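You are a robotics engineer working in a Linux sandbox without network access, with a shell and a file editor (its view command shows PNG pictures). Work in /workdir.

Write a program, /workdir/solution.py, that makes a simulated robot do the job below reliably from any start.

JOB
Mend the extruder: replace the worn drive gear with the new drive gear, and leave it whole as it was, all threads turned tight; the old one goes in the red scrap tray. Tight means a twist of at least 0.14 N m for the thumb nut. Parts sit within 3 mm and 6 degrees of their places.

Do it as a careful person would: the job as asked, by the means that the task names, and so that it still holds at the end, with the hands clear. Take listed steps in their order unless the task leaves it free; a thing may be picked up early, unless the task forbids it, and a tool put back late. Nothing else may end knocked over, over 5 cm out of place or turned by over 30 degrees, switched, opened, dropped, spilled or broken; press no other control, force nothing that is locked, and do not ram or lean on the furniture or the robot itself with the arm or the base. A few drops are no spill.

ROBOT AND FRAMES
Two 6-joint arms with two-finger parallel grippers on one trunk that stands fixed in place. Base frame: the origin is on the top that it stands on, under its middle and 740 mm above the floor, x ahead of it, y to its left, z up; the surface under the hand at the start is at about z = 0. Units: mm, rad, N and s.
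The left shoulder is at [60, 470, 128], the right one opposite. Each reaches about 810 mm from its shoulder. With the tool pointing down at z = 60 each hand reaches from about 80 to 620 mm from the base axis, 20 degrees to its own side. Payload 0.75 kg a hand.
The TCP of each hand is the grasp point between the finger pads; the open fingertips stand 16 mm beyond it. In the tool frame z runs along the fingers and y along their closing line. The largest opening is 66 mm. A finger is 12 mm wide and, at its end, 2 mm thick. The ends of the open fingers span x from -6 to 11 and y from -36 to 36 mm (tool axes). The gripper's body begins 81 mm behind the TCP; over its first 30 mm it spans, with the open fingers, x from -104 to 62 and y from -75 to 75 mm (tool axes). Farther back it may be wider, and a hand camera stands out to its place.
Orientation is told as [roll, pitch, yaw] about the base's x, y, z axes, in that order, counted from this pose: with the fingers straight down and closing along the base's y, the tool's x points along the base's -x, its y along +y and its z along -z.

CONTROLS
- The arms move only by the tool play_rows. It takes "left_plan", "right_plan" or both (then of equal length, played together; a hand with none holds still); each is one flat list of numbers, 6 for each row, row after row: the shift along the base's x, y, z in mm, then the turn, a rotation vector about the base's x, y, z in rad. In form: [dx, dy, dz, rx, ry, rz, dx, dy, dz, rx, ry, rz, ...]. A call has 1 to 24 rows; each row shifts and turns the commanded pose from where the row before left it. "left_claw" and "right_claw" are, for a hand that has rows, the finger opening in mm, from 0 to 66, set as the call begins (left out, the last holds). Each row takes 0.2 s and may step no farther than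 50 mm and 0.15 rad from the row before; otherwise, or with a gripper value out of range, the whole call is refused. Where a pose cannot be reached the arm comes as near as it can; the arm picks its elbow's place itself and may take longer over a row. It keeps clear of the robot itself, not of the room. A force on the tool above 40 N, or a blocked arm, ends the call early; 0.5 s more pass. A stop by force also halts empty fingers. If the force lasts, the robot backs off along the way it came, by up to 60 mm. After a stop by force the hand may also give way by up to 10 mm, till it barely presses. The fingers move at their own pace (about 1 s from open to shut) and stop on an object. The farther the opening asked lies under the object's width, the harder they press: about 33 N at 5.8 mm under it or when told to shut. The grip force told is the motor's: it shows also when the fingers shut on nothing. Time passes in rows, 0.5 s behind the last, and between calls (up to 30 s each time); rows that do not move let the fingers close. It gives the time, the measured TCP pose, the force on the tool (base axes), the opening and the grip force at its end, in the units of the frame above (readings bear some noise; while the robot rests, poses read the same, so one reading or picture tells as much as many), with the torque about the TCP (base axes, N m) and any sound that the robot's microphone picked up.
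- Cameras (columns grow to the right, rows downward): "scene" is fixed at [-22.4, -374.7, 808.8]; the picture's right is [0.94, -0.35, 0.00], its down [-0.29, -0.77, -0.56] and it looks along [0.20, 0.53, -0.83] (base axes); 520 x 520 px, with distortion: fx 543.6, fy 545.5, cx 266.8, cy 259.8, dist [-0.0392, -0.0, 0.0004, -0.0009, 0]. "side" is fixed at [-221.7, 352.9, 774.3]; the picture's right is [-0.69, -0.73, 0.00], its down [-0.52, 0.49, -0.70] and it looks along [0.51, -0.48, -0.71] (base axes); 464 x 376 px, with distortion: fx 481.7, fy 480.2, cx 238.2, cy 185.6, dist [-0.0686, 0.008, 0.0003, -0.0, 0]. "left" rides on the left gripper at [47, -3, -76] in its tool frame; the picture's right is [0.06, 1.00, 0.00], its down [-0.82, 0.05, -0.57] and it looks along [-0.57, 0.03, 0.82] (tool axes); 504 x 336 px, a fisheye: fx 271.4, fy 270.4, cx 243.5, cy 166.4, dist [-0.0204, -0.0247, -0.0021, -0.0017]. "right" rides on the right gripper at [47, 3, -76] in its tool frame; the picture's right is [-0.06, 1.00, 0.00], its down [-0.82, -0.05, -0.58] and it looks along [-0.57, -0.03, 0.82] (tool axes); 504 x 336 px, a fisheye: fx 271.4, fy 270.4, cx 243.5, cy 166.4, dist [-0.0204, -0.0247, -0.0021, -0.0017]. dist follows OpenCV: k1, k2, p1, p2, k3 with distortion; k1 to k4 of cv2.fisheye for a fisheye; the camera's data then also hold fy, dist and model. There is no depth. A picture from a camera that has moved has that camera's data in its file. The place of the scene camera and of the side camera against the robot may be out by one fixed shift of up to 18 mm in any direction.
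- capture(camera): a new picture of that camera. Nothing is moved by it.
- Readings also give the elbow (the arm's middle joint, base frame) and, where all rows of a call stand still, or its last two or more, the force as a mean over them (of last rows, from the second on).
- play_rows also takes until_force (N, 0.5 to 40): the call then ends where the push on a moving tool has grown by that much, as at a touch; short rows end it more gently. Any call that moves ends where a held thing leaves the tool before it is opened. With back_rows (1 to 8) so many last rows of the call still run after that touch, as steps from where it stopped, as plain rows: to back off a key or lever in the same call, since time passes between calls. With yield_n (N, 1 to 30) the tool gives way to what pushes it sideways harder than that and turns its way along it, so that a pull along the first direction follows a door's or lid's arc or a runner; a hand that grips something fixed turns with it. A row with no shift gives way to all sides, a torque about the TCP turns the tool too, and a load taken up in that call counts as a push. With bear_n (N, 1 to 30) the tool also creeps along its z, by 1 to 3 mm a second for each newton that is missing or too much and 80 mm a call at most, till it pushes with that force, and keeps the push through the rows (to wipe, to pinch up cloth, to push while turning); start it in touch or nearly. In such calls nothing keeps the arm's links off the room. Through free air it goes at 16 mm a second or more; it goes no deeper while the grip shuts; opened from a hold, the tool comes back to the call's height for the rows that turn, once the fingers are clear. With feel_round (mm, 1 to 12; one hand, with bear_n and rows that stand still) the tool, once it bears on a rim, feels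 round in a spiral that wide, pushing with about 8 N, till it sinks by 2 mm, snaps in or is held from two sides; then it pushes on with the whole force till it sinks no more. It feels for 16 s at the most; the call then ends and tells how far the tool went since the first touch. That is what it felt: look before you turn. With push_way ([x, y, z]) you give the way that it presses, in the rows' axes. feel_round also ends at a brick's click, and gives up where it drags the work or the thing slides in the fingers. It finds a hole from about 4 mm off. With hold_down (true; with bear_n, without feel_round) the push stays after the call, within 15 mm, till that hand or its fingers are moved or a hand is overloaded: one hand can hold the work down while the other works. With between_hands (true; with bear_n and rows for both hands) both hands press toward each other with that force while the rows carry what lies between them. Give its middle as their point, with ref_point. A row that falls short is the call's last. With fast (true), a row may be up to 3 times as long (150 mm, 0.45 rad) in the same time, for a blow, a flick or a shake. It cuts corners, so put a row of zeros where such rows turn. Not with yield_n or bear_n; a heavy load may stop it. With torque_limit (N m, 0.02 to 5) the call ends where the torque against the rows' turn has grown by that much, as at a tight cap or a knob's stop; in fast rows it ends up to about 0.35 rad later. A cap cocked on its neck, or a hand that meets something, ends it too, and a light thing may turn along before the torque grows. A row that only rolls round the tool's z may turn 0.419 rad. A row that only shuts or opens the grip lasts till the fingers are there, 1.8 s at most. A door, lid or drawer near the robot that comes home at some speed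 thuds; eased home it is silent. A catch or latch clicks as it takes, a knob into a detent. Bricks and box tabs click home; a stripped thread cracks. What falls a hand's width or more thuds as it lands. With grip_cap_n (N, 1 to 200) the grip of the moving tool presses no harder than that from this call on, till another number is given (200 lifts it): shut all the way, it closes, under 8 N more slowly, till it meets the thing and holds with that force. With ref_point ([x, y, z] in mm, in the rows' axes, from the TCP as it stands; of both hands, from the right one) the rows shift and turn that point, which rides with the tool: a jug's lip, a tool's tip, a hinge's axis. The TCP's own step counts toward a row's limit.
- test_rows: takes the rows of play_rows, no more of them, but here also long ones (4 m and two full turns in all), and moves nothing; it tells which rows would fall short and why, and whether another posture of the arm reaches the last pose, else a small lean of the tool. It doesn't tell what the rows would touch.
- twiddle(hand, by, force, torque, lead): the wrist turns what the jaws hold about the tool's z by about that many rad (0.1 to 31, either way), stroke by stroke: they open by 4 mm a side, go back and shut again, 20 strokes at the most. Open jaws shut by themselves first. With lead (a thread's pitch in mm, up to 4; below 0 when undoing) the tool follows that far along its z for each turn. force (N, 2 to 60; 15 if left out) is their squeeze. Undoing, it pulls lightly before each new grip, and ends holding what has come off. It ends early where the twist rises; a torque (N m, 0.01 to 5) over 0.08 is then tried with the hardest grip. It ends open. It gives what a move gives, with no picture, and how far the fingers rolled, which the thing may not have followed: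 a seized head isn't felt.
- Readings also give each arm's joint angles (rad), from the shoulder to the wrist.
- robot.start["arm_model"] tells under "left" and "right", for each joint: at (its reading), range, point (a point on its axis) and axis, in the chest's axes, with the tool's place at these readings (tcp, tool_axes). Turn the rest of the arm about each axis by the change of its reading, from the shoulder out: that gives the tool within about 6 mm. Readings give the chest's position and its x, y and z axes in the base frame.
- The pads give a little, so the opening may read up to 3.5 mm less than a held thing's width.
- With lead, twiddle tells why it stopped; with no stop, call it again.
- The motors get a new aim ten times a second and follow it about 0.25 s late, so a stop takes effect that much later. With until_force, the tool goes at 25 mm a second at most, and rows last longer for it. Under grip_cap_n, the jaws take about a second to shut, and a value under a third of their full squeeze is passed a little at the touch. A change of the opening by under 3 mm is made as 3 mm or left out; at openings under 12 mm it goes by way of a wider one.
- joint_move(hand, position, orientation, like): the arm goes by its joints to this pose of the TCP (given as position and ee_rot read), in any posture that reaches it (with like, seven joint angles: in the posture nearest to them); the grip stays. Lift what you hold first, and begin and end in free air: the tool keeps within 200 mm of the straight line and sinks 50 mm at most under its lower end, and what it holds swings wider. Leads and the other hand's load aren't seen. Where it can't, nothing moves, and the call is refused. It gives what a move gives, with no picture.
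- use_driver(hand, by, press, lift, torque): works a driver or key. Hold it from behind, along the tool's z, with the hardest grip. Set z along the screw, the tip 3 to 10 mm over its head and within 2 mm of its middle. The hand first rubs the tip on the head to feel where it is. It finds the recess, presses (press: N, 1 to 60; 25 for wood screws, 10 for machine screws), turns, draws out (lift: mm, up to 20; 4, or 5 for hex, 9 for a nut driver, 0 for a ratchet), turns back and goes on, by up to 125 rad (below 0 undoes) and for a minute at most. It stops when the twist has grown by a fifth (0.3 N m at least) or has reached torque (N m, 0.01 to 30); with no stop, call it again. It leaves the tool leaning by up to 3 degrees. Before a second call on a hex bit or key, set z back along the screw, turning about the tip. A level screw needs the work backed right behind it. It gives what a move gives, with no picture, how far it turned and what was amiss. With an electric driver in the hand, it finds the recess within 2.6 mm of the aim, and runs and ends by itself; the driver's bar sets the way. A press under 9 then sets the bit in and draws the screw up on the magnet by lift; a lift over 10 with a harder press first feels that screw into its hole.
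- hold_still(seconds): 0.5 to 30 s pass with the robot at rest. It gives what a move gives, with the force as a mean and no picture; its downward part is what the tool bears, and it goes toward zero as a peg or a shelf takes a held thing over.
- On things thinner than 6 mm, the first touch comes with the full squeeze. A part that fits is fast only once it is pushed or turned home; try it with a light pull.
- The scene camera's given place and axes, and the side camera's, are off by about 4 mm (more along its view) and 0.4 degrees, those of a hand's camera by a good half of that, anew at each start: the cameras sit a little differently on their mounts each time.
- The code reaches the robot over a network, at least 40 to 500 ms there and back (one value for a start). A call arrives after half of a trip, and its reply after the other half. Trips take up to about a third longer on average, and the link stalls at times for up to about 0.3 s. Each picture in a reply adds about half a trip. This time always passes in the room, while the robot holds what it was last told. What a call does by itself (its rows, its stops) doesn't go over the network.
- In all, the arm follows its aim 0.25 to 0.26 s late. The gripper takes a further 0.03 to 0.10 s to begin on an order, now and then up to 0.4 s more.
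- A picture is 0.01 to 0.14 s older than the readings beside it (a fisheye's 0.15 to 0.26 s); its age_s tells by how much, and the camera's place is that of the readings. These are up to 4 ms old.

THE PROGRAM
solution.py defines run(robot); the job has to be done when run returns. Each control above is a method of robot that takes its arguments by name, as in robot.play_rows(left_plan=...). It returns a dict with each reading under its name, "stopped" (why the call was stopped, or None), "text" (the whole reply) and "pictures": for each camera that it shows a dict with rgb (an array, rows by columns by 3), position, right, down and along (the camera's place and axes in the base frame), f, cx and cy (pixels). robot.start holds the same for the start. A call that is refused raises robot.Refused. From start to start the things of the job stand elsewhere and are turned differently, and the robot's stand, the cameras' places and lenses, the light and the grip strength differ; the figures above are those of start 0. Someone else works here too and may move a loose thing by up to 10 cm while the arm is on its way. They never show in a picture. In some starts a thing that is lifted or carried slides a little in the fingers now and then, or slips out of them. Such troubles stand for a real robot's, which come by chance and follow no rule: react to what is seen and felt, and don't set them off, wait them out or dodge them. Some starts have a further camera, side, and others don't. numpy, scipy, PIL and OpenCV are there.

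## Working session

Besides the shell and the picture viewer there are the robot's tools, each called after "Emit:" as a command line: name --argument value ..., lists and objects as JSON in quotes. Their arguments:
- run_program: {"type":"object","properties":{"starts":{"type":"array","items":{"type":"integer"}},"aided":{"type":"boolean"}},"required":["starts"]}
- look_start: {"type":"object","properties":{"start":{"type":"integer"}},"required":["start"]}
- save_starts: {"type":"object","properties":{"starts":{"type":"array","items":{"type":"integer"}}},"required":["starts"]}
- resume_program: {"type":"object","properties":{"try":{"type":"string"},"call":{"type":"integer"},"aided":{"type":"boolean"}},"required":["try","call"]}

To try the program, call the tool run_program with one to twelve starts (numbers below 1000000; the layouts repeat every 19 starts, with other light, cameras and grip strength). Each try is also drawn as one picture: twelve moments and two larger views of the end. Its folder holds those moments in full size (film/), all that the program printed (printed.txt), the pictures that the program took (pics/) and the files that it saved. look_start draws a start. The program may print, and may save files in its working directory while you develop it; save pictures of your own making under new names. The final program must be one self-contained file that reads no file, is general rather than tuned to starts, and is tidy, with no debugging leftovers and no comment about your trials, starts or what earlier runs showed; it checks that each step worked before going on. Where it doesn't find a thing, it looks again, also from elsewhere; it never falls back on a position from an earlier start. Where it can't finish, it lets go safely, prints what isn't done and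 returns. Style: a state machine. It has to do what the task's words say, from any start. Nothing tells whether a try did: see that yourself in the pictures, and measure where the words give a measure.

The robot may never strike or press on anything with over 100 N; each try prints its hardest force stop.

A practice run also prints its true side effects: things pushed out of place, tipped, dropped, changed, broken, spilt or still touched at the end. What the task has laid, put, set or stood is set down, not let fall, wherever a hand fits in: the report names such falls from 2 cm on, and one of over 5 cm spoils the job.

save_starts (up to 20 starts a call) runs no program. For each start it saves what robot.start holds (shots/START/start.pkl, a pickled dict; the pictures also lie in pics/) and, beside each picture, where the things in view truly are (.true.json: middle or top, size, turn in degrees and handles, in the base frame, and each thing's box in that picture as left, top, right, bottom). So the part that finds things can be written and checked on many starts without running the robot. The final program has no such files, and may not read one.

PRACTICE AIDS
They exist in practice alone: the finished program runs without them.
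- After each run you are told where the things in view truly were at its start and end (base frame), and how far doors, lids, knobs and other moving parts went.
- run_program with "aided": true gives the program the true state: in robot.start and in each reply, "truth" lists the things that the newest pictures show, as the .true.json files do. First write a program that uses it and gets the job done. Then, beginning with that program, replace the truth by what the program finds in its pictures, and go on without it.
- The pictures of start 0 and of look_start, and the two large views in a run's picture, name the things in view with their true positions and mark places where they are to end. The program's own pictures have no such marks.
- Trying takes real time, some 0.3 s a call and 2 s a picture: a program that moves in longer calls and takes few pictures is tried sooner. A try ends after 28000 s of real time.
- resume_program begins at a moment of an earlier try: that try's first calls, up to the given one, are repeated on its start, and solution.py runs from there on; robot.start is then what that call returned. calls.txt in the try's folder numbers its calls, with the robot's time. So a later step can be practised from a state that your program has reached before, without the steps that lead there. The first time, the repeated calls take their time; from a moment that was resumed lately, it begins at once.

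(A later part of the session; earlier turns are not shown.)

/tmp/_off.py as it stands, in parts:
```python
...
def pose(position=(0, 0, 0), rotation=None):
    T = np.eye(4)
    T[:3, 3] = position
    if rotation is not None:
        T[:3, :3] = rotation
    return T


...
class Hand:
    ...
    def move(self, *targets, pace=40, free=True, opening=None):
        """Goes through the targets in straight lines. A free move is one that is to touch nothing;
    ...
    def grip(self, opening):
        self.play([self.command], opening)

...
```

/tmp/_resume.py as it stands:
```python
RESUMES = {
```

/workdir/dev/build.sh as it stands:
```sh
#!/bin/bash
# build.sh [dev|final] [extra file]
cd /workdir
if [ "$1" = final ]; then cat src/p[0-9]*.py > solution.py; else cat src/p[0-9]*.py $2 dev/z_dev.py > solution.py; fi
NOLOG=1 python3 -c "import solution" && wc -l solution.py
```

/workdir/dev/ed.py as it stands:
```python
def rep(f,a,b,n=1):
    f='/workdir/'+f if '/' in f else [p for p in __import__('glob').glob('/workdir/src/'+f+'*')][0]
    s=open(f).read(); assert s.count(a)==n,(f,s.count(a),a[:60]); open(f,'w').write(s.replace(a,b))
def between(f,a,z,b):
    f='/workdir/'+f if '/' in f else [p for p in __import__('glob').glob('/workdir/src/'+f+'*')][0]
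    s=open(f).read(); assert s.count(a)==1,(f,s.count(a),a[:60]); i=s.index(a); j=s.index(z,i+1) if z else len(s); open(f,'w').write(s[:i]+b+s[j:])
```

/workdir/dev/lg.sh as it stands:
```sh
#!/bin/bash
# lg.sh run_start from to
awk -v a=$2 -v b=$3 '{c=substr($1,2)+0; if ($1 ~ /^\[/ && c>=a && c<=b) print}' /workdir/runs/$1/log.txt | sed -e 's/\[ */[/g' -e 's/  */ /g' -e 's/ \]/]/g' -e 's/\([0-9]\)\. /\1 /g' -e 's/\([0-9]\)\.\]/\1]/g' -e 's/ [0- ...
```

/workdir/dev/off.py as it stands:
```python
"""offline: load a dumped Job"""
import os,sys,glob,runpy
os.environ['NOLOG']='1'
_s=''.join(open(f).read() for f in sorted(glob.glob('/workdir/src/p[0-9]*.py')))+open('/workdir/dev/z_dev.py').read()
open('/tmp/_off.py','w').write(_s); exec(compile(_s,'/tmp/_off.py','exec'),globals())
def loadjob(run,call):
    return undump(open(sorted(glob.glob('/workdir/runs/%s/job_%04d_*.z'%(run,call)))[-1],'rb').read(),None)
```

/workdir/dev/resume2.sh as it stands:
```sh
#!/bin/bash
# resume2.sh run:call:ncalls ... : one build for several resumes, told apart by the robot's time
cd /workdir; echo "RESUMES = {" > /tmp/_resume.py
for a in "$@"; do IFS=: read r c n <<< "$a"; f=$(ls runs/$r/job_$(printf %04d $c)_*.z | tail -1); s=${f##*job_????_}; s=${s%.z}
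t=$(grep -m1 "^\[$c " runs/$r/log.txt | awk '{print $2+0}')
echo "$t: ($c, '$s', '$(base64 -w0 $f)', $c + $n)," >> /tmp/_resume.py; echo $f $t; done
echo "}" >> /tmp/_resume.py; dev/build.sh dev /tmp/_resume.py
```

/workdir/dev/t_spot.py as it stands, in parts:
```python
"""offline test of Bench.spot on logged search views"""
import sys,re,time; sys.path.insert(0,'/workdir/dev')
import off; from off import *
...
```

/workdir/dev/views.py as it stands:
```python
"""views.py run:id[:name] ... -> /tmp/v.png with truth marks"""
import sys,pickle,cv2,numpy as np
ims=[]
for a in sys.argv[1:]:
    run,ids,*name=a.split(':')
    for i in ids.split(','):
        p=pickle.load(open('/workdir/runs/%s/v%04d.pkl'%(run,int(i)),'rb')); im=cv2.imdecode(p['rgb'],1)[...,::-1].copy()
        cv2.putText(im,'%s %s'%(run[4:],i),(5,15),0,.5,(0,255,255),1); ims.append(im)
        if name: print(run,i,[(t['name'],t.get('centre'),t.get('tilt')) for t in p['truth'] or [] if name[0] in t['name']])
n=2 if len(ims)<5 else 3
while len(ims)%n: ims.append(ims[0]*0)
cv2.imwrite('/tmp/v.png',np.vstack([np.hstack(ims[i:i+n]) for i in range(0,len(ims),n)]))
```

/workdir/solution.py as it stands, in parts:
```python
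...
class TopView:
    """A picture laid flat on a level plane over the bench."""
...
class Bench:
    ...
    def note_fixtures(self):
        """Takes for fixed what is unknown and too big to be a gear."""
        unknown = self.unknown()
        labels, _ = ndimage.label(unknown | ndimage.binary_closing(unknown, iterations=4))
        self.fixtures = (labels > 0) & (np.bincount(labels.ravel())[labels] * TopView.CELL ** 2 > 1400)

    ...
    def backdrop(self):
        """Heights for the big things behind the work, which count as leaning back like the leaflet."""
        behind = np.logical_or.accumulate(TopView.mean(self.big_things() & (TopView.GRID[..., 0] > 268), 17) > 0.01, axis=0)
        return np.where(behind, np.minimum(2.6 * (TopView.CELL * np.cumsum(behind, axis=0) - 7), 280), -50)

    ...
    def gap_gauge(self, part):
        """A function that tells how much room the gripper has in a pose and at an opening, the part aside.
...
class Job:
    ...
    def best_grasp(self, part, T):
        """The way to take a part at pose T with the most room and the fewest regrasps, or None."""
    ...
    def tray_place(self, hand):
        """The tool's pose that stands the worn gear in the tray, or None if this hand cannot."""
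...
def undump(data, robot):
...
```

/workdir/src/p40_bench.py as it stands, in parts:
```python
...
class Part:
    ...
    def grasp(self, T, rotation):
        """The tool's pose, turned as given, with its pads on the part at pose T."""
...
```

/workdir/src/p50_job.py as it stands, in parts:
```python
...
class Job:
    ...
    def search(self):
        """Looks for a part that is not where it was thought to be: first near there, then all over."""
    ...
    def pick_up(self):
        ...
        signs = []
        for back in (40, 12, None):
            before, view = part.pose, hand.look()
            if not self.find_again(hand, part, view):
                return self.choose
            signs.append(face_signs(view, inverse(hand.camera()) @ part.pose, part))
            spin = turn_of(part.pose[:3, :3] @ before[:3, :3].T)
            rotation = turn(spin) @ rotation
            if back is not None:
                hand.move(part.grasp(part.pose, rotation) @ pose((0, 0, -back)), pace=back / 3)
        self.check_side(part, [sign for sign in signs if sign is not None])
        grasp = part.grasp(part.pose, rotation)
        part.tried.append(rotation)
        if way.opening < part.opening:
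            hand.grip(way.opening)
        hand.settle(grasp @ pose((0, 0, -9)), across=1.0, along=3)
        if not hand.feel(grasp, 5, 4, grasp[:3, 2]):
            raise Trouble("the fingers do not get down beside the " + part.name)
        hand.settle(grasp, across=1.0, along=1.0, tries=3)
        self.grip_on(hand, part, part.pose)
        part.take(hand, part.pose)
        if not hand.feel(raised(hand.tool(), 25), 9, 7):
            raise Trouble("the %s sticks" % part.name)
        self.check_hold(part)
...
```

Emit:
resume_program --try "033_start132" --call 418 --aided true

```text
start 132: the program ran to its end; ended at 857 s after 122 calls; force stops 3, the hardest at 45 N; side effects: none; picture: runs/034_start132/film.png
truly, at the start (base frame, mm): new drive gear middle [230.0, 28.0, 9.0], turned -5.0 degrees; heat sink middle [155.0, 80.0, 58.0], turned -90.0 degrees; spacer middle [175.0, 60.0, 69.0], turned -90.0 degrees; spacer middle [135.0, 100.0, 69.0], turned -90.0 degrees; cooling fan middle [155.0, 80.0, 80.0], turned -90.0 degrees; thumb nut middle [175.0, 60.0, 93.0], turned -90.0 degrees; thumb nut middle [135.0, 100.0, 93.0], turned -90.0 degrees; red scrap tray top [141.0, -121.0, 4.0], turned -149.0 degrees; extruder leaflet middle [404.0, 203.0, 133.0], turned -91.0 degrees; scrap tray middle [141.0, -121.0, 14.0], turned -149.0 degrees; oil can middle [550.0, -220.0, 93.0], turned -70.0 degrees
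truly, at the end (base frame, mm): new drive gear middle [230.0, 28.0, 9.0], turned -5.0 degrees; heat sink middle [246.0, 333.0, 6.0], turned -91.0 degrees; spacer middle [251.0, 237.0, 6.0], turned -90.0 degrees; spacer middle [248.0, 189.0, 6.0], turned -90.0 degrees; cooling fan middle [73.0, 220.0, 6.0], turned -91.0 degrees; thumb nut middle [211.0, 272.0, 7.0], turned 157.0 degrees; thumb nut middle [211.0, 224.0, 7.0], turned 155.0 degrees; worn drive gear middle [168.0, 76.0, 38.0], turned 75.0 degrees; red scrap tray top [141.0, -121.0, 4.0], turned -149.0 degrees; scrap tray middle [141.0, -121.0, 14.0], turned -149.0 degrees; extruder leaflet middle [404.0, 203.0, 133.0], turned -91.0 degrees
T@438 pick_up: the fingers do not get down beside the worn gear
T@457 pick_up:  2 (left hand): the force on the tool passed its limit at 42
T@479 pick_up: the fingers do not get down beside the worn gear
T@498 pick_up:  2 (left hand): the force on the tool passed its limit at 45
T@519 pick_up:  2 (right hand): the force on the tool passed its limit at 4
T@540 pick_up: the fingers do not get down beside the worn gear
CAP
```

Emit:
resume_program --try "033_start126" --call 443 --aided true

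```text
start 126: the program ran to its end; ended at 859 s after 88 calls; force stops 0; side effects: none; picture: runs/035_start126/film.png
truly, at the start (base frame, mm): new drive gear middle [122.0, -79.0, 9.0], turned 0.0 degrees; heat sink middle [205.0, -20.0, 58.0], turned -90.0 degrees; spacer middle [225.0, -40.0, 69.0], turned -90.0 degrees; spacer middle [185.0, 0.0, 69.0], turned -90.0 degrees; cooling fan middle [205.0, -20.0, 80.0], turned -90.0 degrees; thumb nut middle [225.0, -40.0, 93.0], turned -90.0 degrees; thumb nut middle [185.0, 0.0, 93.0], turned -90.0 degrees; red scrap tray top [100.0, -168.0, 4.0], turned -104.0 degrees; extruder leaflet middle [459.0, 97.0, 133.0], turned -107.0 degrees; scrap tray middle [100.0, -168.0, 14.0], turned -104.0 degrees; oil can middle [600.0, -320.0, 93.0], turned -70.0 degrees
truly, at the end (base frame, mm): new drive gear middle [205.0, -20.0, 40.0], turned 48.0 degrees; heat sink middle [278.0, -329.0, 6.0], turned -91.0 degrees; spacer middle [147.0, -281.0, 6.0], turned -92.0 degrees; spacer middle [231.0, -282.0, 6.0], turned -91.0 degrees; cooling fan middle [267.0, -212.0, 6.0], turned -91.0 degrees; thumb nut middle [196.0, -259.0, 7.0], turned 161.0 degrees; thumb nut middle [196.0, -210.0, 7.0], turned 156.0 degrees; worn drive gear middle [104.0, -164.0, 13.0], turned 14.0 degrees; red scrap tray top [104.0, -163.0, 4.0], turned -106.0 degrees; scrap tray middle [104.0, -163.0, 14.0], turned -106.0 degrees; extruder leaflet middle [459.0, 97.0, 133.0], turned -107.0 degrees
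CAP
```

```bash
cd /workdir; W=125 dev/lg.sh 034_start132 421 457 | grep -v -E "frame|side|STATE" | head -44; ls runs/034_start132/v0*.pkl | xargs -n1 basename | tr '\n' ' '
```

```text
421 fit 2 worn ag 0.06 n 247 moved [0 0.8 -1 0 0 0]
421 fit 3 worn ag 0.08 n 247 moved [0.1 0.2 -0.2 -0 -0 -0]
421 fit 4 worn ag 0.07 n 249 moved [-0 -0.7 0.9 -0 0 0]
421 fit 5 worn ag 0.05 n 249 moved [-0 -0.1 0.1 0 0 0]
421 fit 6 worn ag 0.06 n 249 moved [0 0.3 -0.3 -0 -0 -0]
421 fit 7 worn ag 0.09 n 249 moved [0.1 0.4 -0.5 0 -0 -0]
421 spot worn gear (True,) view 421 (array([169.3, 71.4, 38.4]), array([0.95, -0.32, 0])) 0.79
421 spot worn gear (False,) view 421 (array([124.3, -83.5, 7.9]), array([-0.93, 0.36, 0])) 0.20
422 move l travel [230 330 230] miss [0.5 -0.8 0.9 -0.1 -0.1 -0] F [1.9 -1.8 -0.1] op 65.9
423 move r travel [170.1 73.7 150.4] miss [-0.2 -1.5 -1.7 0 0 -0.1] F [-1 -6 -1.7] op 33.0
425 fit 8 worn ag 0.88 n 185 moved [0.5 0 0.4 0 0.5 -0.6]
426 move r pick_up [169.7 74.2 90.1] miss [0.6 -1.7 -1.7 -0.3 -0.1 -0.2] F [0.9 5.7 -0.3] op 33.0
428 fit 9 worn ag 0.80 n 197 moved [0.5 0.3 1.1 -0 -0.1 0.1]
429 move r pick_up [169.6 75.2 61.4] miss [0.4 -1.2 -2.6 -0.3 -0 -0.1] F [0.5 1.1 9.3] op 32.9
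431 fit 10 worn ag 0.83 n 204 moved [0.7 0.1 0.7 -0 -0 -0.6]
432 grip 23 -> 23.0 0.3 F [-0.8 -0.1 4.3]
433 move r settle [169 75.9 57.9] miss [4.2 -1.7 -5.8 -0.6 -0.1 -0.1] F [-0.7 1 11.8] op 23.0
434 move r settle [169 75.9 57.9] miss [4.2 -1.7 -5.8 -0.6 -0.1 -0.2] F [-2.6 -1.4 10.4] op 23.2
435 move r settle [169 75.9 57.9] miss [4.2 -1.8 -5.7 -0.5 -0.2 -0.5] F [-4.3 -5.5 13.5] op 23.2
436 move r settle [169 75.9 57.9] miss [4.1 -1.8 -5.7 -0.5 -0.2 -0.5] F [-4.4 -1.4 18.9] op 23.2
437 move r settle [169 75.9 57.9] miss [4.1 -1.8 -5.6 -0.6 -0.2 -0.5] F [-5.7 -2.5 19.2] op 23.5
438 move r feel [169 75.9 58.6] miss [4.1 -1.7 -4.9 -0.7 -0.1 -0.5] F [-4.9 -4.5 19.8] op 23.5
440 grip 25.0 -> 25.9 0.1 F [0.3 -0.8 -0.3]
441 move r lift [166 79.4 138] miss [-1.1 -1.4 -0.6 0.2 -0.1 0.2] F [-1.5 -6.1 -1.6] op 25.9
444 move r travel [230 -330 230] miss [-0.8 0.2 -0.4 -0 0.3 0.2] F [2.1 1.4 0.9] op 25.9
446 move l travel [194 155.5 108.9] miss [-0.5 0.8 -0.3 -0 0.4 0.5] F [0.2 -0.9 1.6] op 32.9
448 fit 11 worn ag 0.70 n 169 moved [3.5 1.2 2.6 0 -1.2 0.4]
448 spot worn gear (np.True_,) view 448 (array([178.1, 87.1, 39.8]), array([0., 0., 1])) 0.36
449 move l pick_up [183.3 106.6 72.9] miss [-1.2 -0.6 -1 -0.1 0.1 -0.3] F [-1.2 2.7 0.9] op 32.9
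451 fit 12 worn ag 0.83 n 171 moved [-0.7 0.2 1.6 -0 -0.3 0.6]
452 move l pick_up [175.3 84.3 55.8] miss [-0.7 -0.4 -0.2 0.2 -0.1 -0.1] F [-1.2 10.8 7.1] op 33.3
454 fit 13 worn ag 0.85 n 183 moved [0.1 0.3 0 -0.1 0.8 1.2]
455 grip 23 -> 24.2 5.1 F [-4.6 20.2 12.7]
456 move l settle [174.4 82 54.3] miss [2.2 -3.5 -1.8 0.4 0.1 1.8] F [-2.8 24.6 16.9] op 24.5
457 STOPPED stopped in row 2 (left hand): the force on the tool passed its limit at 42 N (the readings are from after the sto
457 TROUBLE pick_up Trouble the left arm was stopped: stopped in row 2 (left hand): the force on the tool passed its limit at
v0421.pkl v0425.pkl v0428.pkl v0431.pkl v0448.pkl v0451.pkl v0454.pkl v0465.pkl v0468.pkl v0471.pkl v0489.pkl v0492.pkl v0495.pkl v0506.pkl v0509.pkl v0512.pkl v0526.pkl v0529.pkl v0532.pkl 
```

```bash
cd /workdir; python3 dev/views.py 034_start132:428,431,451,454; python3 - <<'E'
import cv2,numpy as np
im=cv2.imread('/tmp/v.png'); t=[im[y:y+336,x:x+504][20:230,120:400] for y in (0,336) for x in (0,504)]
t=[cv2.resize(np.clip(a*1.3,0,255).astype('uint8'),None,fx=2.2,fy=2.2,interpolation=2) for a in t]
cv2.imwrite('/tmp/v.png',np.vstack([np.hstack(t[:2]),np.hstack(t[2:])]))
E
```

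```text
(no output)
```

View /tmp/v.png

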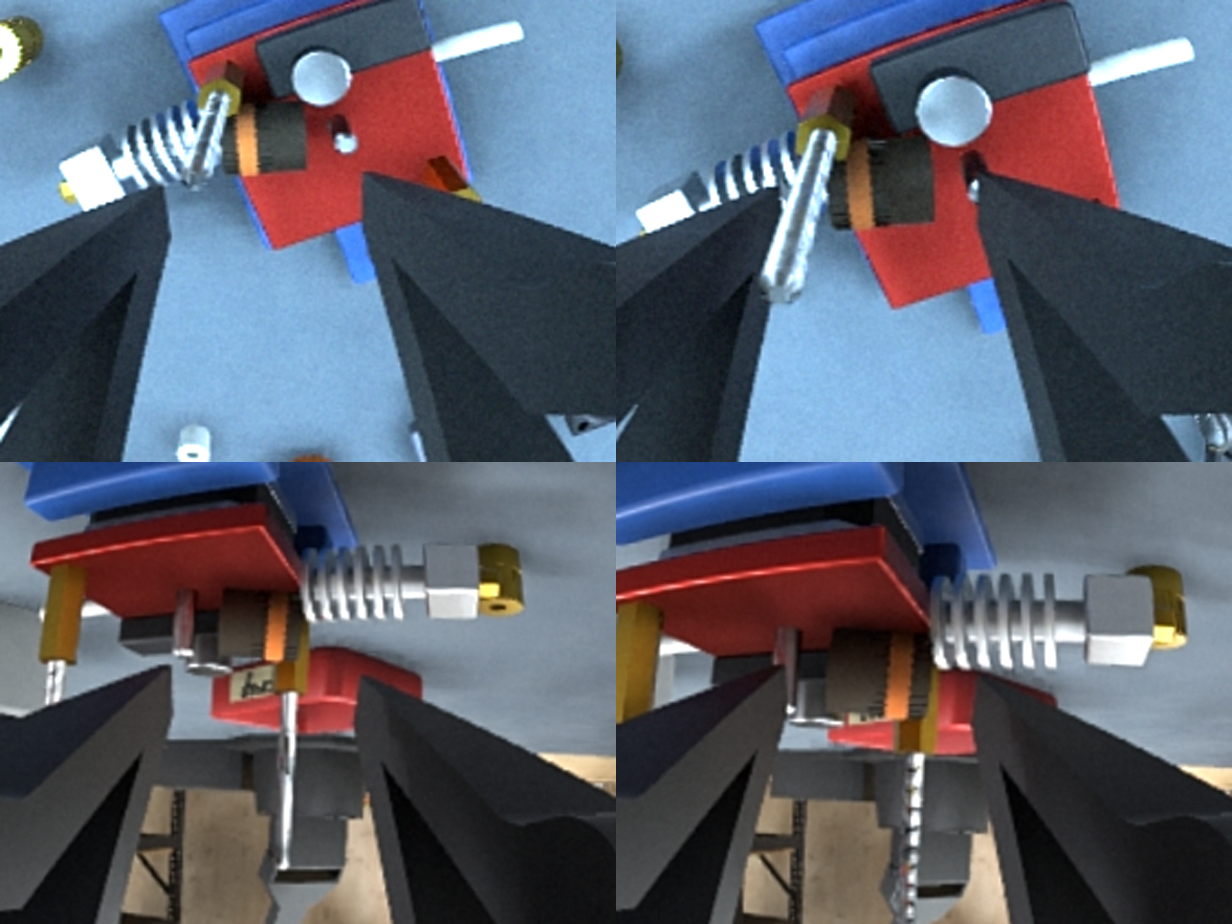

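```bash
cd /workdir; cat > /tmp/e.py <<'E'
import sys; sys.path.insert(0,'/workdir/dev')
from ed import *
rep('p50','''            if back is not None:
                hand.move(part.grasp(part.pose, rotation) @ pose((0, 0, -back)), pace=back / 3)
''','''            if back is not None:
                hand.move(part.grasp(part.pose, rotation) @ pose((0, 0, -back)), pace=back / 3, opening=way.opening)
''')
rep('p50','''        if way.opening < part.opening:
            hand.grip(way.opening)
''','')
E
python3 /tmp/e.py; cat runs/030_*/log.txt | grep "move . settle" | python3 -c "
import sys,re,numpy as np
m=[np.linalg.norm([float(x) for x in re.search(r'miss \[(.*?)\]',l).group(1).split()][:3]) for l in sys.stdin]; print(len(m),np.percentile(m,[50,99,99.9,100]))"; dev/resume2.sh 033_start132:418:70
```

```text
1230 [1.22270022 4.00022169 5.35856638 5.65862174]
runs/033_start132/job_0418_search.z 632
2249 solution.py
```

Emit:
resume_program --try "033_start132" --call 418 --aided true

```text
start 132: the program ran to its end; ended at 760 s after 78 calls; force stops 0; side effects: none; picture: runs/036_start132/film.png
truly, at the start (base frame, mm): new drive gear middle [230.0, 28.0, 9.0], turned -5.0 degrees; heat sink middle [155.0, 80.0, 58.0], turned -90.0 degrees; spacer middle [175.0, 60.0, 69.0], turned -90.0 degrees; spacer middle [135.0, 100.0, 69.0], turned -90.0 degrees; cooling fan middle [155.0, 80.0, 80.0], turned -90.0 degrees; thumb nut middle [175.0, 60.0, 93.0], turned -90.0 degrees; thumb nut middle [135.0, 100.0, 93.0], turned -90.0 degrees; red scrap tray top [141.0, -121.0, 4.0], turned -149.0 degrees; extruder leaflet middle [404.0, 203.0, 133.0], turned -91.0 degrees; scrap tray middle [141.0, -121.0, 14.0], turned -149.0 degrees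; oil can middle [550.0, -220.0, 93.0], turned -70.0 degrees
truly, at the end (base frame, mm): new drive gear middle [230.0, 28.0, 9.0], turned -5.0 degrees; heat sink middle [246.0, 333.0, 6.0], turned -91.0 degrees; spacer middle [251.0, 237.0, 6.0], turned -90.0 degrees; spacer middle [248.0, 189.0, 6.0], turned -90.0 degrees; cooling fan middle [73.0, 220.0, 6.0], turned -91.0 degrees; thumb nut middle [211.0, 272.0, 7.0], turned 157.0 degrees; thumb nut middle [211.0, 224.0, 7.0], turned 155.0 degrees; worn drive gear middle [144.0, -121.0, 11.0], turned -141.0 degrees; red scrap tray top [141.0, -121.0, 4.0], turned -149.0 degrees; scrap tray middle [141.0, -121.0, 14.0], turned -149.0 degrees; extruder leaflet middle [404.0, 203.0, 133.0], turned -91.0 degrees; oil can middle [550.0, -220.0, 93.0], turned -70.0 degrees
CAP
```

```bash
cd /workdir; export OMP_NUM_THREADS=1; cat > dev/t_lay.py <<'E'
import sys; sys.path.insert(0,'/workdir/dev')
from off import *
res={}
for d in sorted(glob.glob('/workdir/runs/02[1-9]_*')+glob.glob('/workdir/runs/03[0-3]_*')):
    a,b,c=[sorted(glob.glob(d+'/job_*_%s.z'%s)) for s in ('unscrew','scrap','lift_off')]
    if not a or not b: continue
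    j0,j=[undump(open(f[0],'rb').read(),None) for f in (a,b)]
    j0.bench.fixtures[:]=False; j0.gear.where='lost'; j0.bench.note_fixtures(); j.bench.fixtures=j0.bench.fixtures
    t=j.tray_place(j.part.hand); w=j.best_grasp(j.gear,j.gear.pose) if j.gear.where=='loose' else None
    back=j.bench.backdrop()>0; x=TopView.GRID[...,0][back&(np.abs(TopView.GRID[...,1])<300)].min()
    res.setdefault(int(d.split('start')[1])%19,[]).append('%s/%s/%d'%('-' if t is None else '%.0f'%j.bench.gap_gauge(j.worn)(t,30),'-' if w is None else '%.0f'%w.room,x))
for k in sorted(res): print(k,*res[k])
E
python3 dev/t_lay.py & dev/build.sh final; python3 - <<'E'
import ast,re,collections
s=open('solution.py').read(); t=ast.parse(s)
names=collections.Counter(re.findall(r'\w+',s))
defs=[n.name for n in ast.walk(t) if isinstance(n,(ast.FunctionDef,ast.ClassDef))]+[n.id for n in ast.walk(t) if isinstance(n,ast.Name) and isinstance(n.ctx,ast.Store)]+[n.attr for n in ast.walk(t) if isinstance(n,ast.Attribute) and isinstance(n.ctx,ast.Store)]+[a.arg for n in ast.walk(t) if isinstance(n,ast.arguments) for a in n.args]
print('once:',sorted({d for d in defs if names[d]==1}))
for f in ast.walk(t):
    if isinstance(f,ast.FunctionDef):
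        st={n.id for n in ast.walk(f) if isinstance(n,ast.Name) and isinstance(n.ctx,ast.Store)}|{a.arg for a in f.args.args}; ld={n.id for n in ast.walk(f) if isinstance(n,ast.Name) and isinstance(n.ctx,ast.Load)}
        if st-ld-{'_','self'}: print(f.name,st-ld-{'_','self'})
print(sum(len(l)>120 for l in s.split('\n')),'long')
E
awk 'length>120{print FILENAME":"FNR": "$0}' src/p*.py | sed -e 's/^src\/\(p..\)[a-z_]*.py/\1/'; wait
```

```text
2087 solution.py
once: ['__add__', 'squeeze']
19 long
p10:378:     agreement = np.average(ramp(trust, 0.1, 0.5) * (np.abs(offset) < 1.0), weights=outline.weights) if count >= 8 else 0.0
p10:398:         size = np.linalg.norm(view.sample(view.smooth, at + normals[i]) - view.sample(view.smooth, at - normals[i]), axis=2)
p20:62:     return np.vstack([corners] + [corners[i] + share * (corners[j] - corners[i]) for share in (0.12, 0.3, 0.5, 0.7, 0.88)])
p40:54:         """The yaws of the tool at which the fingers can close on the part at pose T, each with the span between them."""
p40:92:             centre += T[:3, 2] * (1, 1, 0) * (abs(T[:3, 2] @ rotation[:, 1]) < 0.7) * min(3.0, self.hold + 1 - self.middle[2])
p40:207:     """Points of the allowed cells at which a picture shows something like the part, on the bench with open ground round it."""
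p40:233:         boxes = shape.boxes + [(material, x - r, x + r, y - r, y + r, low, high) for material, x, y, r, low, high in shape.rods]
p40:251:         known = self.over_tray(TopView.GRID, 20) | TopView.round(self.gauge.state[:2], 80) | TopView.round(np.zeros(2), 90)
p40:288:         return max([PLATE_TOP] + [part.seat[2, 3] + part.height for part in self.parts if part.square and part.is_on_post()])
p40:331:         """Seeks a loose part in a picture, on the bench or on top of the extruder; gives its pose and how well that agrees."""
p40:338:             allowed = (x < 520) & ((x > 0) | (np.abs(y) > 200)) & (self.backdrop() < 20) & (TopView.mean(self.fixtures, 24) < 0.8)
p40:339:         taken = [(other.centre(), other.radius + 3) for other in self.loose_parts(part)] + [(point, 12) for point in part.not_at]
p50:397:         return [("take off", part) for part in self.stack[::-1] if part.seat[2, 3] > level and part.where != "loose"] + items
p50:421:             slid = fit_shape(view, part.shape, expected, doubt((4, 0.5, 4), (0.5, 10, 0.5), axes), 14, covers, part.middle)
p50:460:         fits = [fit_shape(view, part.shape, inverse(camera) @ site @ raised(part.seat, rise), prior, 0, covers, part.middle)
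p50:614:                 cost += sum(20 * (tool[:3, 1] @ tried[:, 1]) ** 4 + 8 * (tool[:3, 2] @ tried[:, 2] > 0.99) for tried in part.tried)
p50:639:         poses = [pose(np.r_[175 * unit(T[:2, 3] + (0, hand.sign * aside)), T[2, 3]], T[:3, :3]) for aside in (0, 40, 80)]
p50:686:             targets = [self.standing(part, spot, leaning(hand.yaw + yaw, lean), TRAY_FLOOR) for yaw in np.arange(-5, 6) * 0.35]
p50:698:         clear = [TRUNK.distance(place(middle @ pose(rotation=yaw_turn(angle - own)), GRIPPER_BODY)) > 10 for angle in angles]
0 15/17/336 14/13/332
1 17/9/376
2 11/16/432 11/15/426 12/15/428 12/16/430
3 13/20/344 13/16/346 13/46/348
4 14/19/376 18/7/376 16/19/378
5 17/17/374 17/16/372
6 15/9/370 16/9/366 16/8/366
7 15/8/320 15/8/320 16/9/320 13/8/318 15/9/320
8 16/1/302 17/4/304 15/3/306 16/3/304
9 17/11/372 16/8/382 13/13/376 16/8/374
10 13/10/448 14/11/452 15/9/446 13/8/448 14/9/450
11 17/8/454 17/8/454 10/8/458 10/8/456
12 16/8/302 13/8/304 18/8/300 18/8/298
13 13/10/302 17/8/304
14 17/19/338 16/19/338 16/18/338
15 15/20/426 15/20/432
16 16/11/364 14/9/364 14/12/364 16/12/364
17 17/8/476 13/12/478 15/9/470
18 14/10/294 16/11/294 14/10/294 15/7/294
```

```bash
cd /workdir; rm -rf /tmp/src_037; cp -r src /tmp/src_037; ls src dev; wc -l src/*; cat dev/build.sh; cat src/p00_head.py
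```

```text
dev:
build.sh
cam.py
crops.py
ed.py
exp2.py
exp_base.py
fitfinger.py
fitmodel.py
joint.py
kin.py
lg.sh
lib.py
mont.py
moved.py
off.py
pics.py
resume.sh
resume2.sh
show.py
states.sh
t_lay.py
t_map.py
t_mount.py
t_park.py
t_spot.py
t_spot2.py
t_survey.py
t_tray.py
views.py
x_drop.py
x_flip.py
z_dev.py

src:
p00_head.py
p10_view.py
p20_things.py
p30_arm.py
p40_bench.py
p50_job.py
    76 src/p00_head.py
   422 src/p10_view.py
    82 src/p20_things.py
   348 src/p30_arm.py
   356 src/p40_bench.py
   803 src/p50_job.py
  2087 total
#!/bin/bash
# build.sh [dev|final] [extra file]
cd /workdir
if [ "$1" = final ]; then cat src/p[0-9]*.py > solution.py; else cat src/p[0-9]*.py $2 dev/z_dev.py > solution.py; fi
NOLOG=1 python3 -c "import solution" && wc -l solution.py
from collections import namedtuple
from functools import cache
from itertools import product

import numpy as np
import cv2
from scipy import ndimage
from scipy.spatial import ConvexHull
from scipy.spatial.transform import Rotation

DEG = np.pi / 180
UP = np.array([0.0, 0.0, 1.0])
TOOL_DOWN = np.diag([-1.0, 1.0, -1.0])


# ---------------------------------------------------------------- poses

def turn(vector):
    return Rotation.from_rotvec(np.asarray(vector, float)).as_matrix()


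def turn_of(matrix):
    return Rotation.from_matrix(matrix).as_rotvec()


def pose(position=(0, 0, 0), rotation=None):
    T = np.eye(4)
    T[:3, 3] = position
    if rotation is not None:
        T[:3, :3] = rotation
    return T


def inverse(T):
    return pose(-T[:3, :3].T @ T[:3, 3], T[:3, :3].T)


def place(T, points):
    return np.asarray(points, float) @ T[:3, :3].T + T[:3, 3]


def nearest_rotation(matrix):
    u, _, v = np.linalg.svd(matrix)
    return u @ v


def unit(v):
    v = np.asarray(v, float)
    return v / (np.linalg.norm(v, axis=-1, keepdims=True) + 1e-12)


def yaw_turn(angle):
    return turn([0, 0, angle])


def down(position, yaw):
    """A tool pose with the fingers straight down."""
    return pose(position, yaw_turn(yaw) @ TOOL_DOWN)


def raised(T, height):
    return pose((0, 0, height)) @ T


def wrap(angle, period=2 * np.pi):
    return (angle + period / 2) % period - period / 2


def difference(A, B):
    """The shift and the turn, in the parent's axes, that take pose B to pose A."""
    return np.r_[A[:3, 3] - B[:3, 3], turn_of(A[:3, :3] @ B[:3, :3].T)]


def moved(T, step):
    return pose(T[:3, 3] + step[:3], turn(step[3:]) @ T[:3, :3])
```

```bash
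cd /workdir; cat src/p50_job.py | sed -n 1,420p
```

```text
# ---------------------------------------------------------------- the job

Grasp = namedtuple("Grasp", "cost hand tool span opening part_pose lacking room")


class Job:
    """The state machine. Each state is a method that does one step, checks it and gives the next state."""

    TRAVEL_HEIGHT = 138.0
    PITCH, THREAD = 0.7, 4.2
    TWIST, LEAST_TWIST = 0.21, 0.16
    SURE = 0.65
    MOST_TROUBLES, MOST_STEPS = 20, 300

    def __init__(self, robot):
        self.robot, self.gauge = robot, Gauge()
        self.hands = [Hand(robot, side, self.gauge) for side in ("left", "right")]
        self.worker, self.busy = None, None
        self.worn = Part("worn gear", "worn", (0, 0, 31), twist=28 * DEG)
        self.gear = Part("new gear", "gear", (0, 0, 31), twist=28 * DEG, where="lost")
        self.stack = ([Part("heat sink", "sink", (0, 0, 52))]
                      + [Part("spacer", "spacer", (x, y, 64)) for x, y in STUDS]
                      + [Part("fan", "fan", (0, 0, 75))]
                      + [Part("thumb nut", "nut", (x, y, 86)) for x, y in STUDS])
        self.bench = Bench(self.gauge, [self.worn, self.gear] + self.stack)
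        self.part, self.troubles, self.surveyed = None, [], False
        self.wrist_frictions = []

    def run(self):
        state = self.prepare
        for _ in range(self.MOST_STEPS):
            try:
                state = state()
            except (Trouble, self.robot.Refused) as trouble:
                self.troubles.append(str(trouble))
                state = self.recover
            if state is None:
                return
            if len(self.troubles) >= self.MOST_TROUBLES:
                break
        self.give_up()

    # -- states that get to know the bench

    def prepare(self):
        for hand in self.hands:
            hand.get_in_step()
            for x in (0, -40, 30):
                hand.move(pose((x, 0, 0)) @ hand.home, opening=66)
                if hand.find_mount() > 0.85:
                    break
            if hand.mount_agreement < 0.6:
                raise Trouble("the %s camera does not show its fingers" % hand.side)
        return self.locate

    def locate(self):
        """Finds the extruder."""
        total, best, yaws = np.zeros((3,) + TopView.GRID.shape[:2])
        for x, y in ((0, 0), (-60, 120), (30, 200)):
            views = [View(self.robot.capture(camera=name)["pictures"][name])
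                     for name in ("scene", "side") if name in self.robot.start["pictures"]]
            for hand in self.hands:
                self.travel(hand, pose((x, -hand.sign * y, 0)) @ hand.home)
                views.append(hand.look())
            for view in views:
                score, yaw = extruder_signs(view, view.told)
                total += ndimage.maximum_filter(score, 17) ** 2
                yaws, best = np.where(score > best, yaw, yaws), np.maximum(best, score)
            for point in TopView.peaks(cv2.GaussianBlur(total, (0, 0), 4), 0.02, 2):
                near = best * TopView.round(point, 25)
                self.gauge.state[:3] = np.r_[point, yaws.flat[near.argmax()]]
                if self.confirm_site(self.nearer_hand()):
                    self.worker = self.busy
                    return self.survey
        raise Trouble("the extruder is not to be seen")

    def survey(self):
        """Maps the bench, looks out for the tray and the new gear, and picks the arm for the work."""
        helper = next(hand for hand in self.hands if hand is not self.worker)
        views = []
        for hand in (self.worker, helper):
            if hand is helper and not self.calibrate(helper):
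                raise Trouble("the %s camera does not make out the extruder" % helper.side)
            for view in self.sweep(hand, 210):
                self.bench.note_tray(view, hand.camera())
                views.append((view, hand.camera(), hand.finger_covers()))
        self.bench.note_fixtures()
        found, agreement = max((self.bench.spot(*view, self.gear) for view in views), key=lambda fit: fit[1])
        if agreement > self.SURE:
            self.gear.found_at(found)
        self.worker, self.surveyed = self.nearer_hand(), True
        return self.choose

    def choose(self):
        """Picks the step that brings the first open item forward."""
        if not self.open_items():
            return self.inspect
        goal, part = self.open_items()[0]
        self.part = self.held_by(self.busy) or part
        if self.part is not part:
            return self.set_down
        if part.where == "lost":
            return self.search
        if part.where == "started" and goal == "fit":
            return self.screw_on
        if part.is_on_post():
            return self.unscrew if part.kind == "nut" else self.lift_off
        if goal == "scrap" and self.bench.tray is None and part.where == "loose":
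            return self.search_tray
        if part.where == "loose":
            return self.pick_up
        if goal == "scrap" and self.tray_place(part.hand) is not None:
            return self.scrap
        if goal == "fit" and part.hand is self.worker and self.is_held_well(part):
            return self.fit
        return self.set_down

    def search(self):
        """Looks for a part that is not where it was thought to be: first near there, then all over."""
        part = self.part
        near = part.centre() if part.pose is not None else None
        off_post = np.linalg.norm((near - self.seat_of(part)[:3, 3])[:2]) if near is not None else np.inf
        if off_post < 65 and self.search_extruder(part):
            return self.choose
        for hand, view in self.search_views(near):
            found, agreement = self.bench.spot(view, hand.camera(), hand.finger_covers(), part)
            if agreement > self.SURE:
                part.found_at(found)
                return self.choose
        part.not_at = []
        if off_post >= 65 and self.search_extruder(part):
            return self.choose
        if off_post < 25:
            part.where = "askew"
        raise Trouble("the %s is not to be seen" % part.name)

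    def search_tray(self):
        for hand, view in self.search_views(None):
            if self.bench.note_tray(view, hand.camera()):
                return self.choose
        raise Trouble("the scrap tray is not to be seen")

    # -- states that move parts

    def unscrew(self):
        hand, nut = self.worker, self.part
        low, high = self.reach_for_nut(nut)
        for stroke in range(30):
            self.grip_nut(nut, high)
            if stroke > 0 or nut.offset[2] < self.THREAD:
                nut.where = "started"
                self.turn_nut(nut, low)
            before = hand.tool()
            if hand.feel(raised(before, 9), 3, 4.5):
                return self.draw_off(self.seat_of(nut), before)
            hand.move(before, free=False)
            self.let_go_of_nut(nut)
        raise Trouble("a thumb nut does not come off")

    def lift_off(self):
        hand, part = self.worker, self.part
        part.span = part.width
        opening = part.width + 9 if part.on_shaft else part.opening
        rotation = self.handy_seat(part, inverse(part.grasp(np.eye(4), leaning(-np.pi / 2, 0))), True)[:3, :3]

        def grasp():
            return part.grasp(self.seat_of(part), self.gauge.site()[:3, :3] @ rotation @ leaning(-np.pi / 2, 0))

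        self.travel(hand, raised(grasp(), self.TRAVEL_HEIGHT - 10 - grasp()[2, 3]), opening)
        self.sight(hand)
        hand.move(raised(grasp(), 16), pace=8)
        self.sight(hand)
        hand.settle(raised(grasp(), 14), across=1.0, along=3)
        if not hand.feel(grasp(), 5, 4):
            raise Trouble("the fingers do not get down beside the " + part.name)
        hand.settle(grasp())
        self.grip_on(hand, part, self.seat_of(part))
        return self.draw_off(self.seat_of(part), hand.tool())

    def pick_up(self):
        part = self.part
        way = self.best_grasp(part, part.pose)
        if way is None or way.room < -1:
            self.part = self.hindrance(part) or part
            if self.part is not part:
                return self.pick_up
        if way is None:
            return self.leave_in_tray
        hand, rotation, part.pose, part.span = way.hand, way.tool[:3, :3], way.part_pose, way.span
        self.travel(hand, way.tool @ pose((0, 0, -100)), part.opening)
        signs = []
        for back in (40, 12, None):
            before, view = part.pose, hand.look()
            if not self.find_again(hand, part, view):
                return self.choose
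            signs.append(face_signs(view, inverse(hand.camera()) @ part.pose, part))
            spin = turn_of(part.pose[:3, :3] @ before[:3, :3].T)
            rotation = turn(spin) @ rotation
            if back is not None:
                hand.move(part.grasp(part.pose, rotation) @ pose((0, 0, -back)), pace=back / 3, opening=way.opening)
        self.check_side(part, [sign for sign in signs if sign is not None])
        grasp = part.grasp(part.pose, rotation)
        part.tried.append(rotation)
        hand.settle(grasp @ pose((0, 0, -9)), across=1.0, along=3)
        if not hand.feel(grasp, 5, 4, grasp[:3, 2]):
            raise Trouble("the fingers do not get down beside the " + part.name)
        hand.settle(grasp, across=1.0, along=1.0, tries=3)
        self.grip_on(hand, part, part.pose)
        part.take(hand, part.pose)
        if not hand.feel(raised(hand.tool(), 25), 9, 7):
            raise Trouble("the %s sticks" % part.name)
        self.check_hold(part)
        part.tried = []
        return self.choose

    def leave_in_tray(self):
        """A part that cannot be grasped may stay where it lies only if it is the worn gear in the tray."""
        part = self.part
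        if part is not self.worn or not self.bench.over_tray(part.centre()):
            part.lose()
            raise Trouble("there is no way to grasp the " + part.name)
        hand = next((hand for hand in self.hands if self.can_finish(hand, part)), self.worker)
        self.travel(hand, down((*part.centre()[:2], self.TRAVEL_HEIGHT), hand.yaw) @ pose((20, 0, 0)))
        return self.check_scrapped

    def set_down(self):
        part = self.part
        hand = part.hand
        target = self.parking_place(part)
        self.travel(hand, raised(target, 100))
        self.bench.take_in(self.look_past(hand, part), hand.camera())
        if self.bench.free_room()[TopView.cells(place(target @ part.pose, part.middle))] < part.radius + 2:
            return self.set_down
        self.let_down(part, target, 0.0)
        return self.choose

    def scrap(self):
        part = self.part
        hand = part.hand
        for _ in range(4):
            target = self.tray_place(hand)
            if target is None:
                return self.choose
            self.travel(hand, raised(target, 115))
            before = self.bench.tray
            views = (self.look_past(hand, part) for _ in self.standpoints(hand))
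            if not any(self.bench.note_tray(view, hand.camera(), True) for view in views):
                self.bench.tray = None
                return self.choose
            if np.linalg.norm(self.bench.tray[:2, 3] - before[:2, 3]) < 12:
                break
        self.let_down(part, self.tray_place(hand), TRAY_FLOOR)
        return self.check_scrapped

    def fit(self):
        """Threads the held part on its post or posts and guides it down to its seat."""
        hand, part = self.worker, self.part
        seat = self.handy_seat(part, part.pose, not part.square)
        tip = part.post_tip - seat[2, 3]

        def over_seat(height):
            return self.gauge.site() @ raised(seat, height) @ inverse(part.pose)

        def height():
            return -hand.miss(over_seat(0))[2]

        self.travel(hand, over_seat(STUD_TIP + 16 - seat[2, 3]))
        self.sight(hand, part)
        if part.on_shaft:
            hand.settle(over_seat(STUD_TIP + 10 - seat[2, 3]), across=1.5, along=4)
            hand.move(over_seat(tip + 14), pace=8)
            self.sight(hand, part)
        hand.move(over_seat(tip + 5), pace=4)
        self.sight(hand, part)
        if not self.is_held_well(part):
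            hand.move(over_seat(STUD_TIP + 16 - seat[2, 3]), pace=8)
            return self.choose
        hand.settle(over_seat(tip + 3), across=0.5)
        hand.feel(over_seat(tip - 8), 2.2, 3)
        if height() > tip - (5.5 if part.on_shaft else 2.5):
            hand.seek_hole()
        if height() > tip - 2.5 or np.hypot(*hand.miss(over_seat(0))[:2]) > 5:
            raise Trouble("the %s does not go on" % part.name)
        if part.kind == "nut":
            part.where, part.offset = "started", UP * self.THREAD
            return self.screw_on
        hand.feel(over_seat(-6), 3, 3.5)
        hand.relax()
        self.sight(hand, part)
        if height() > (9.5 if part.on_shaft else 2.5) or np.hypot(*hand.miss(over_seat(0))[:2]) > 4:
            raise Trouble("the %s does not go all the way down" % part.name)
        hand.grip(part.width + 9 if part.on_shaft else part.opening)
        part.where = "askew"
        hand.lift(30)
        return self.check_seat

    def screw_on(self):
        hand, nut = self.worker, self.part
        held = nut.is_between(hand)
        low, high = self.stroke_range(nut) if held else self.reach_for_nut(nut)
        wanted = self.TWIST
        for stroke in range(30):
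            if stroke > 0 or not held:
                self.grip_nut(nut, low)
            hand.move(raised(hand.tool(), -1), free=False)
            self.turn_nut(nut, high, pace=0.3, torque_limit=0.12)
            twist = self.tighten(high, wanted) if hand.stopped else 0.0
            self.let_go_of_nut(nut)
            if twist > wanted:
                nut.where, nut.offset = "askew", np.zeros(3)
                hand.lift(22)
                return self.check_seat
            if twist > 0.12:
                wanted = max(self.LEAST_TWIST, wanted - 0.015)
        nut.where = "askew"
        raise Trouble("a thumb nut does not get tight")

    # -- states that end a step or the job

    def check_seat(self):
        part = self.part
        self.worker.get_in_step()
        if not self.is_seated(part):
            raise Trouble("the %s does not sit in its place" % part.name)
        part.where = "fitted"
        return self.choose

    def check_scrapped(self):
        hand, part = self.busy, self.worn
        view = hand.look()
        self.find_again(hand, part, view)
        covers = hand.finger_covers() + self.bench.covers(hand.camera())
        if fit_loose(view, hand.camera(), part, part.pose, covers, 0)[1] < self.SURE \
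                or not self.bench.over_tray(part.centre(), -8):
            part.lose()
            raise Trouble("the worn gear is not seen in the tray")
        part.where = "scrapped"
        return self.choose

    def inspect(self):
        """A last look at the whole extruder."""
        self.travel(self.worker, pose((0, -self.worker.sign * 60, -40)) @ self.viewpoint(self.worker), 66)
        for part in self.stack[-3:]:
            if not self.is_seated(part):
                part.where = "askew"
                raise Trouble("the %s does not sit in its place" % part.name)
        return self.finish

    def finish(self):
        for hand in self.hands:
            self.travel(hand, hand.home)
        print("The new gear is fitted, the extruder is whole and tight, and the worn gear lies in the tray.")

    def recover(self):
        """Lets go of what is fixed, gets into free air, and finds out what the hands still hold."""
        for hand in self.hands if self.busy is None else [self.busy]:
            hand.bias, hand.stickiness = np.zeros((2, 6))
            hand.relax()
            hand.in_step = False
            part = self.held_by(hand)
            if part is not None and not part.is_between(hand):
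                self.note_slip(part)
            elif part is not None and hand.tool()[2, 3] < self.TRAVEL_HEIGHT - 12:
                if not hand.feel(raised(hand.tool(), 12), 4, 7):
                    hand.relax()
                    self.note_slip(part)
                    part.lose()
            if self.held_by(hand) is None and self.part is not None:
                hand.grip(np.clip(self.part.span + 7, hand.opening, 66))
            if hand.tool()[2, 3] < self.TRAVEL_HEIGHT - 5:
                hand.lift(self.TRAVEL_HEIGHT - hand.tool()[2, 3])
            hand.get_in_step()
        if self.worker is None:
            return self.prepare
        return self.choose if self.surveyed else self.survey

    def give_up(self):
        """Sets down what is held, draws the hands back, and tells what is left."""
        for step in (self.recover, self.set_down, lambda: self.travel(self.busy, self.busy.home)):
            try:
                if step != self.set_down or self.held_by(self.busy) is not None:
                    step()
            except (Trouble, self.robot.Refused):
                pass
        items = ["%s the %s" % (goal, part.name) for goal, part in self.open_items()] or ["the last check"]
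        print("Not done: %s. Last trouble: %s." % (", ".join(items), (["too many steps"] + self.troubles)[-1]))

    # -- checks

    def open_items(self):
        """What is still to be done, in order."""
        items = [("scrap", self.worn)] if self.worn.where != "scrapped" else []
        items += [("fit", part) for part in [self.gear] + self.stack if part.where != "fitted"]
        level = items[0][1].seat[2, 3] if items else np.inf
        return [("take off", part) for part in self.stack[::-1] if part.seat[2, 3] > level and part.where != "loose"] + items

    def held_by(self, hand):
        return next((part for part in self.bench.parts if part.where == "held" and part.hand is hand), None)

    @staticmethod
    def note_slip(part):
        part.where, part.pose, part.offset = "lost", part.hand.tool() @ part.pose, np.zeros(3)

    @staticmethod
    def is_held_well(part):
        """Whether the part stands upright enough in the fingers, and far enough out of them, to be fitted."""
        tips_over_foot = place(inverse(part.pose), BLADE[:2])[:, 2].min()
        return abs(upright_lean(part.pose)) < 7 * DEG and tips_over_foot > part.hold - 6.2

    def check_hold(self, part, view=None):
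        """Measures how the part lies in the fingers."""
        hand = part.hand
        if not part.is_between(hand):
            raise Trouble("the %s has slipped out of the fingers" % part.name)
        view, to_camera, covers = view or hand.look(), inverse(hand.mount), hand.finger_covers()
        axes, expected = to_camera[:3, :3], to_camera @ part.pose
        fit = fit_shape(view, part.shape, expected, doubt((1, 0.4, 0.6), (0.4, 1, 0.4), axes), 0, covers, part.middle)
        if fit.agreement < 0.7:
```

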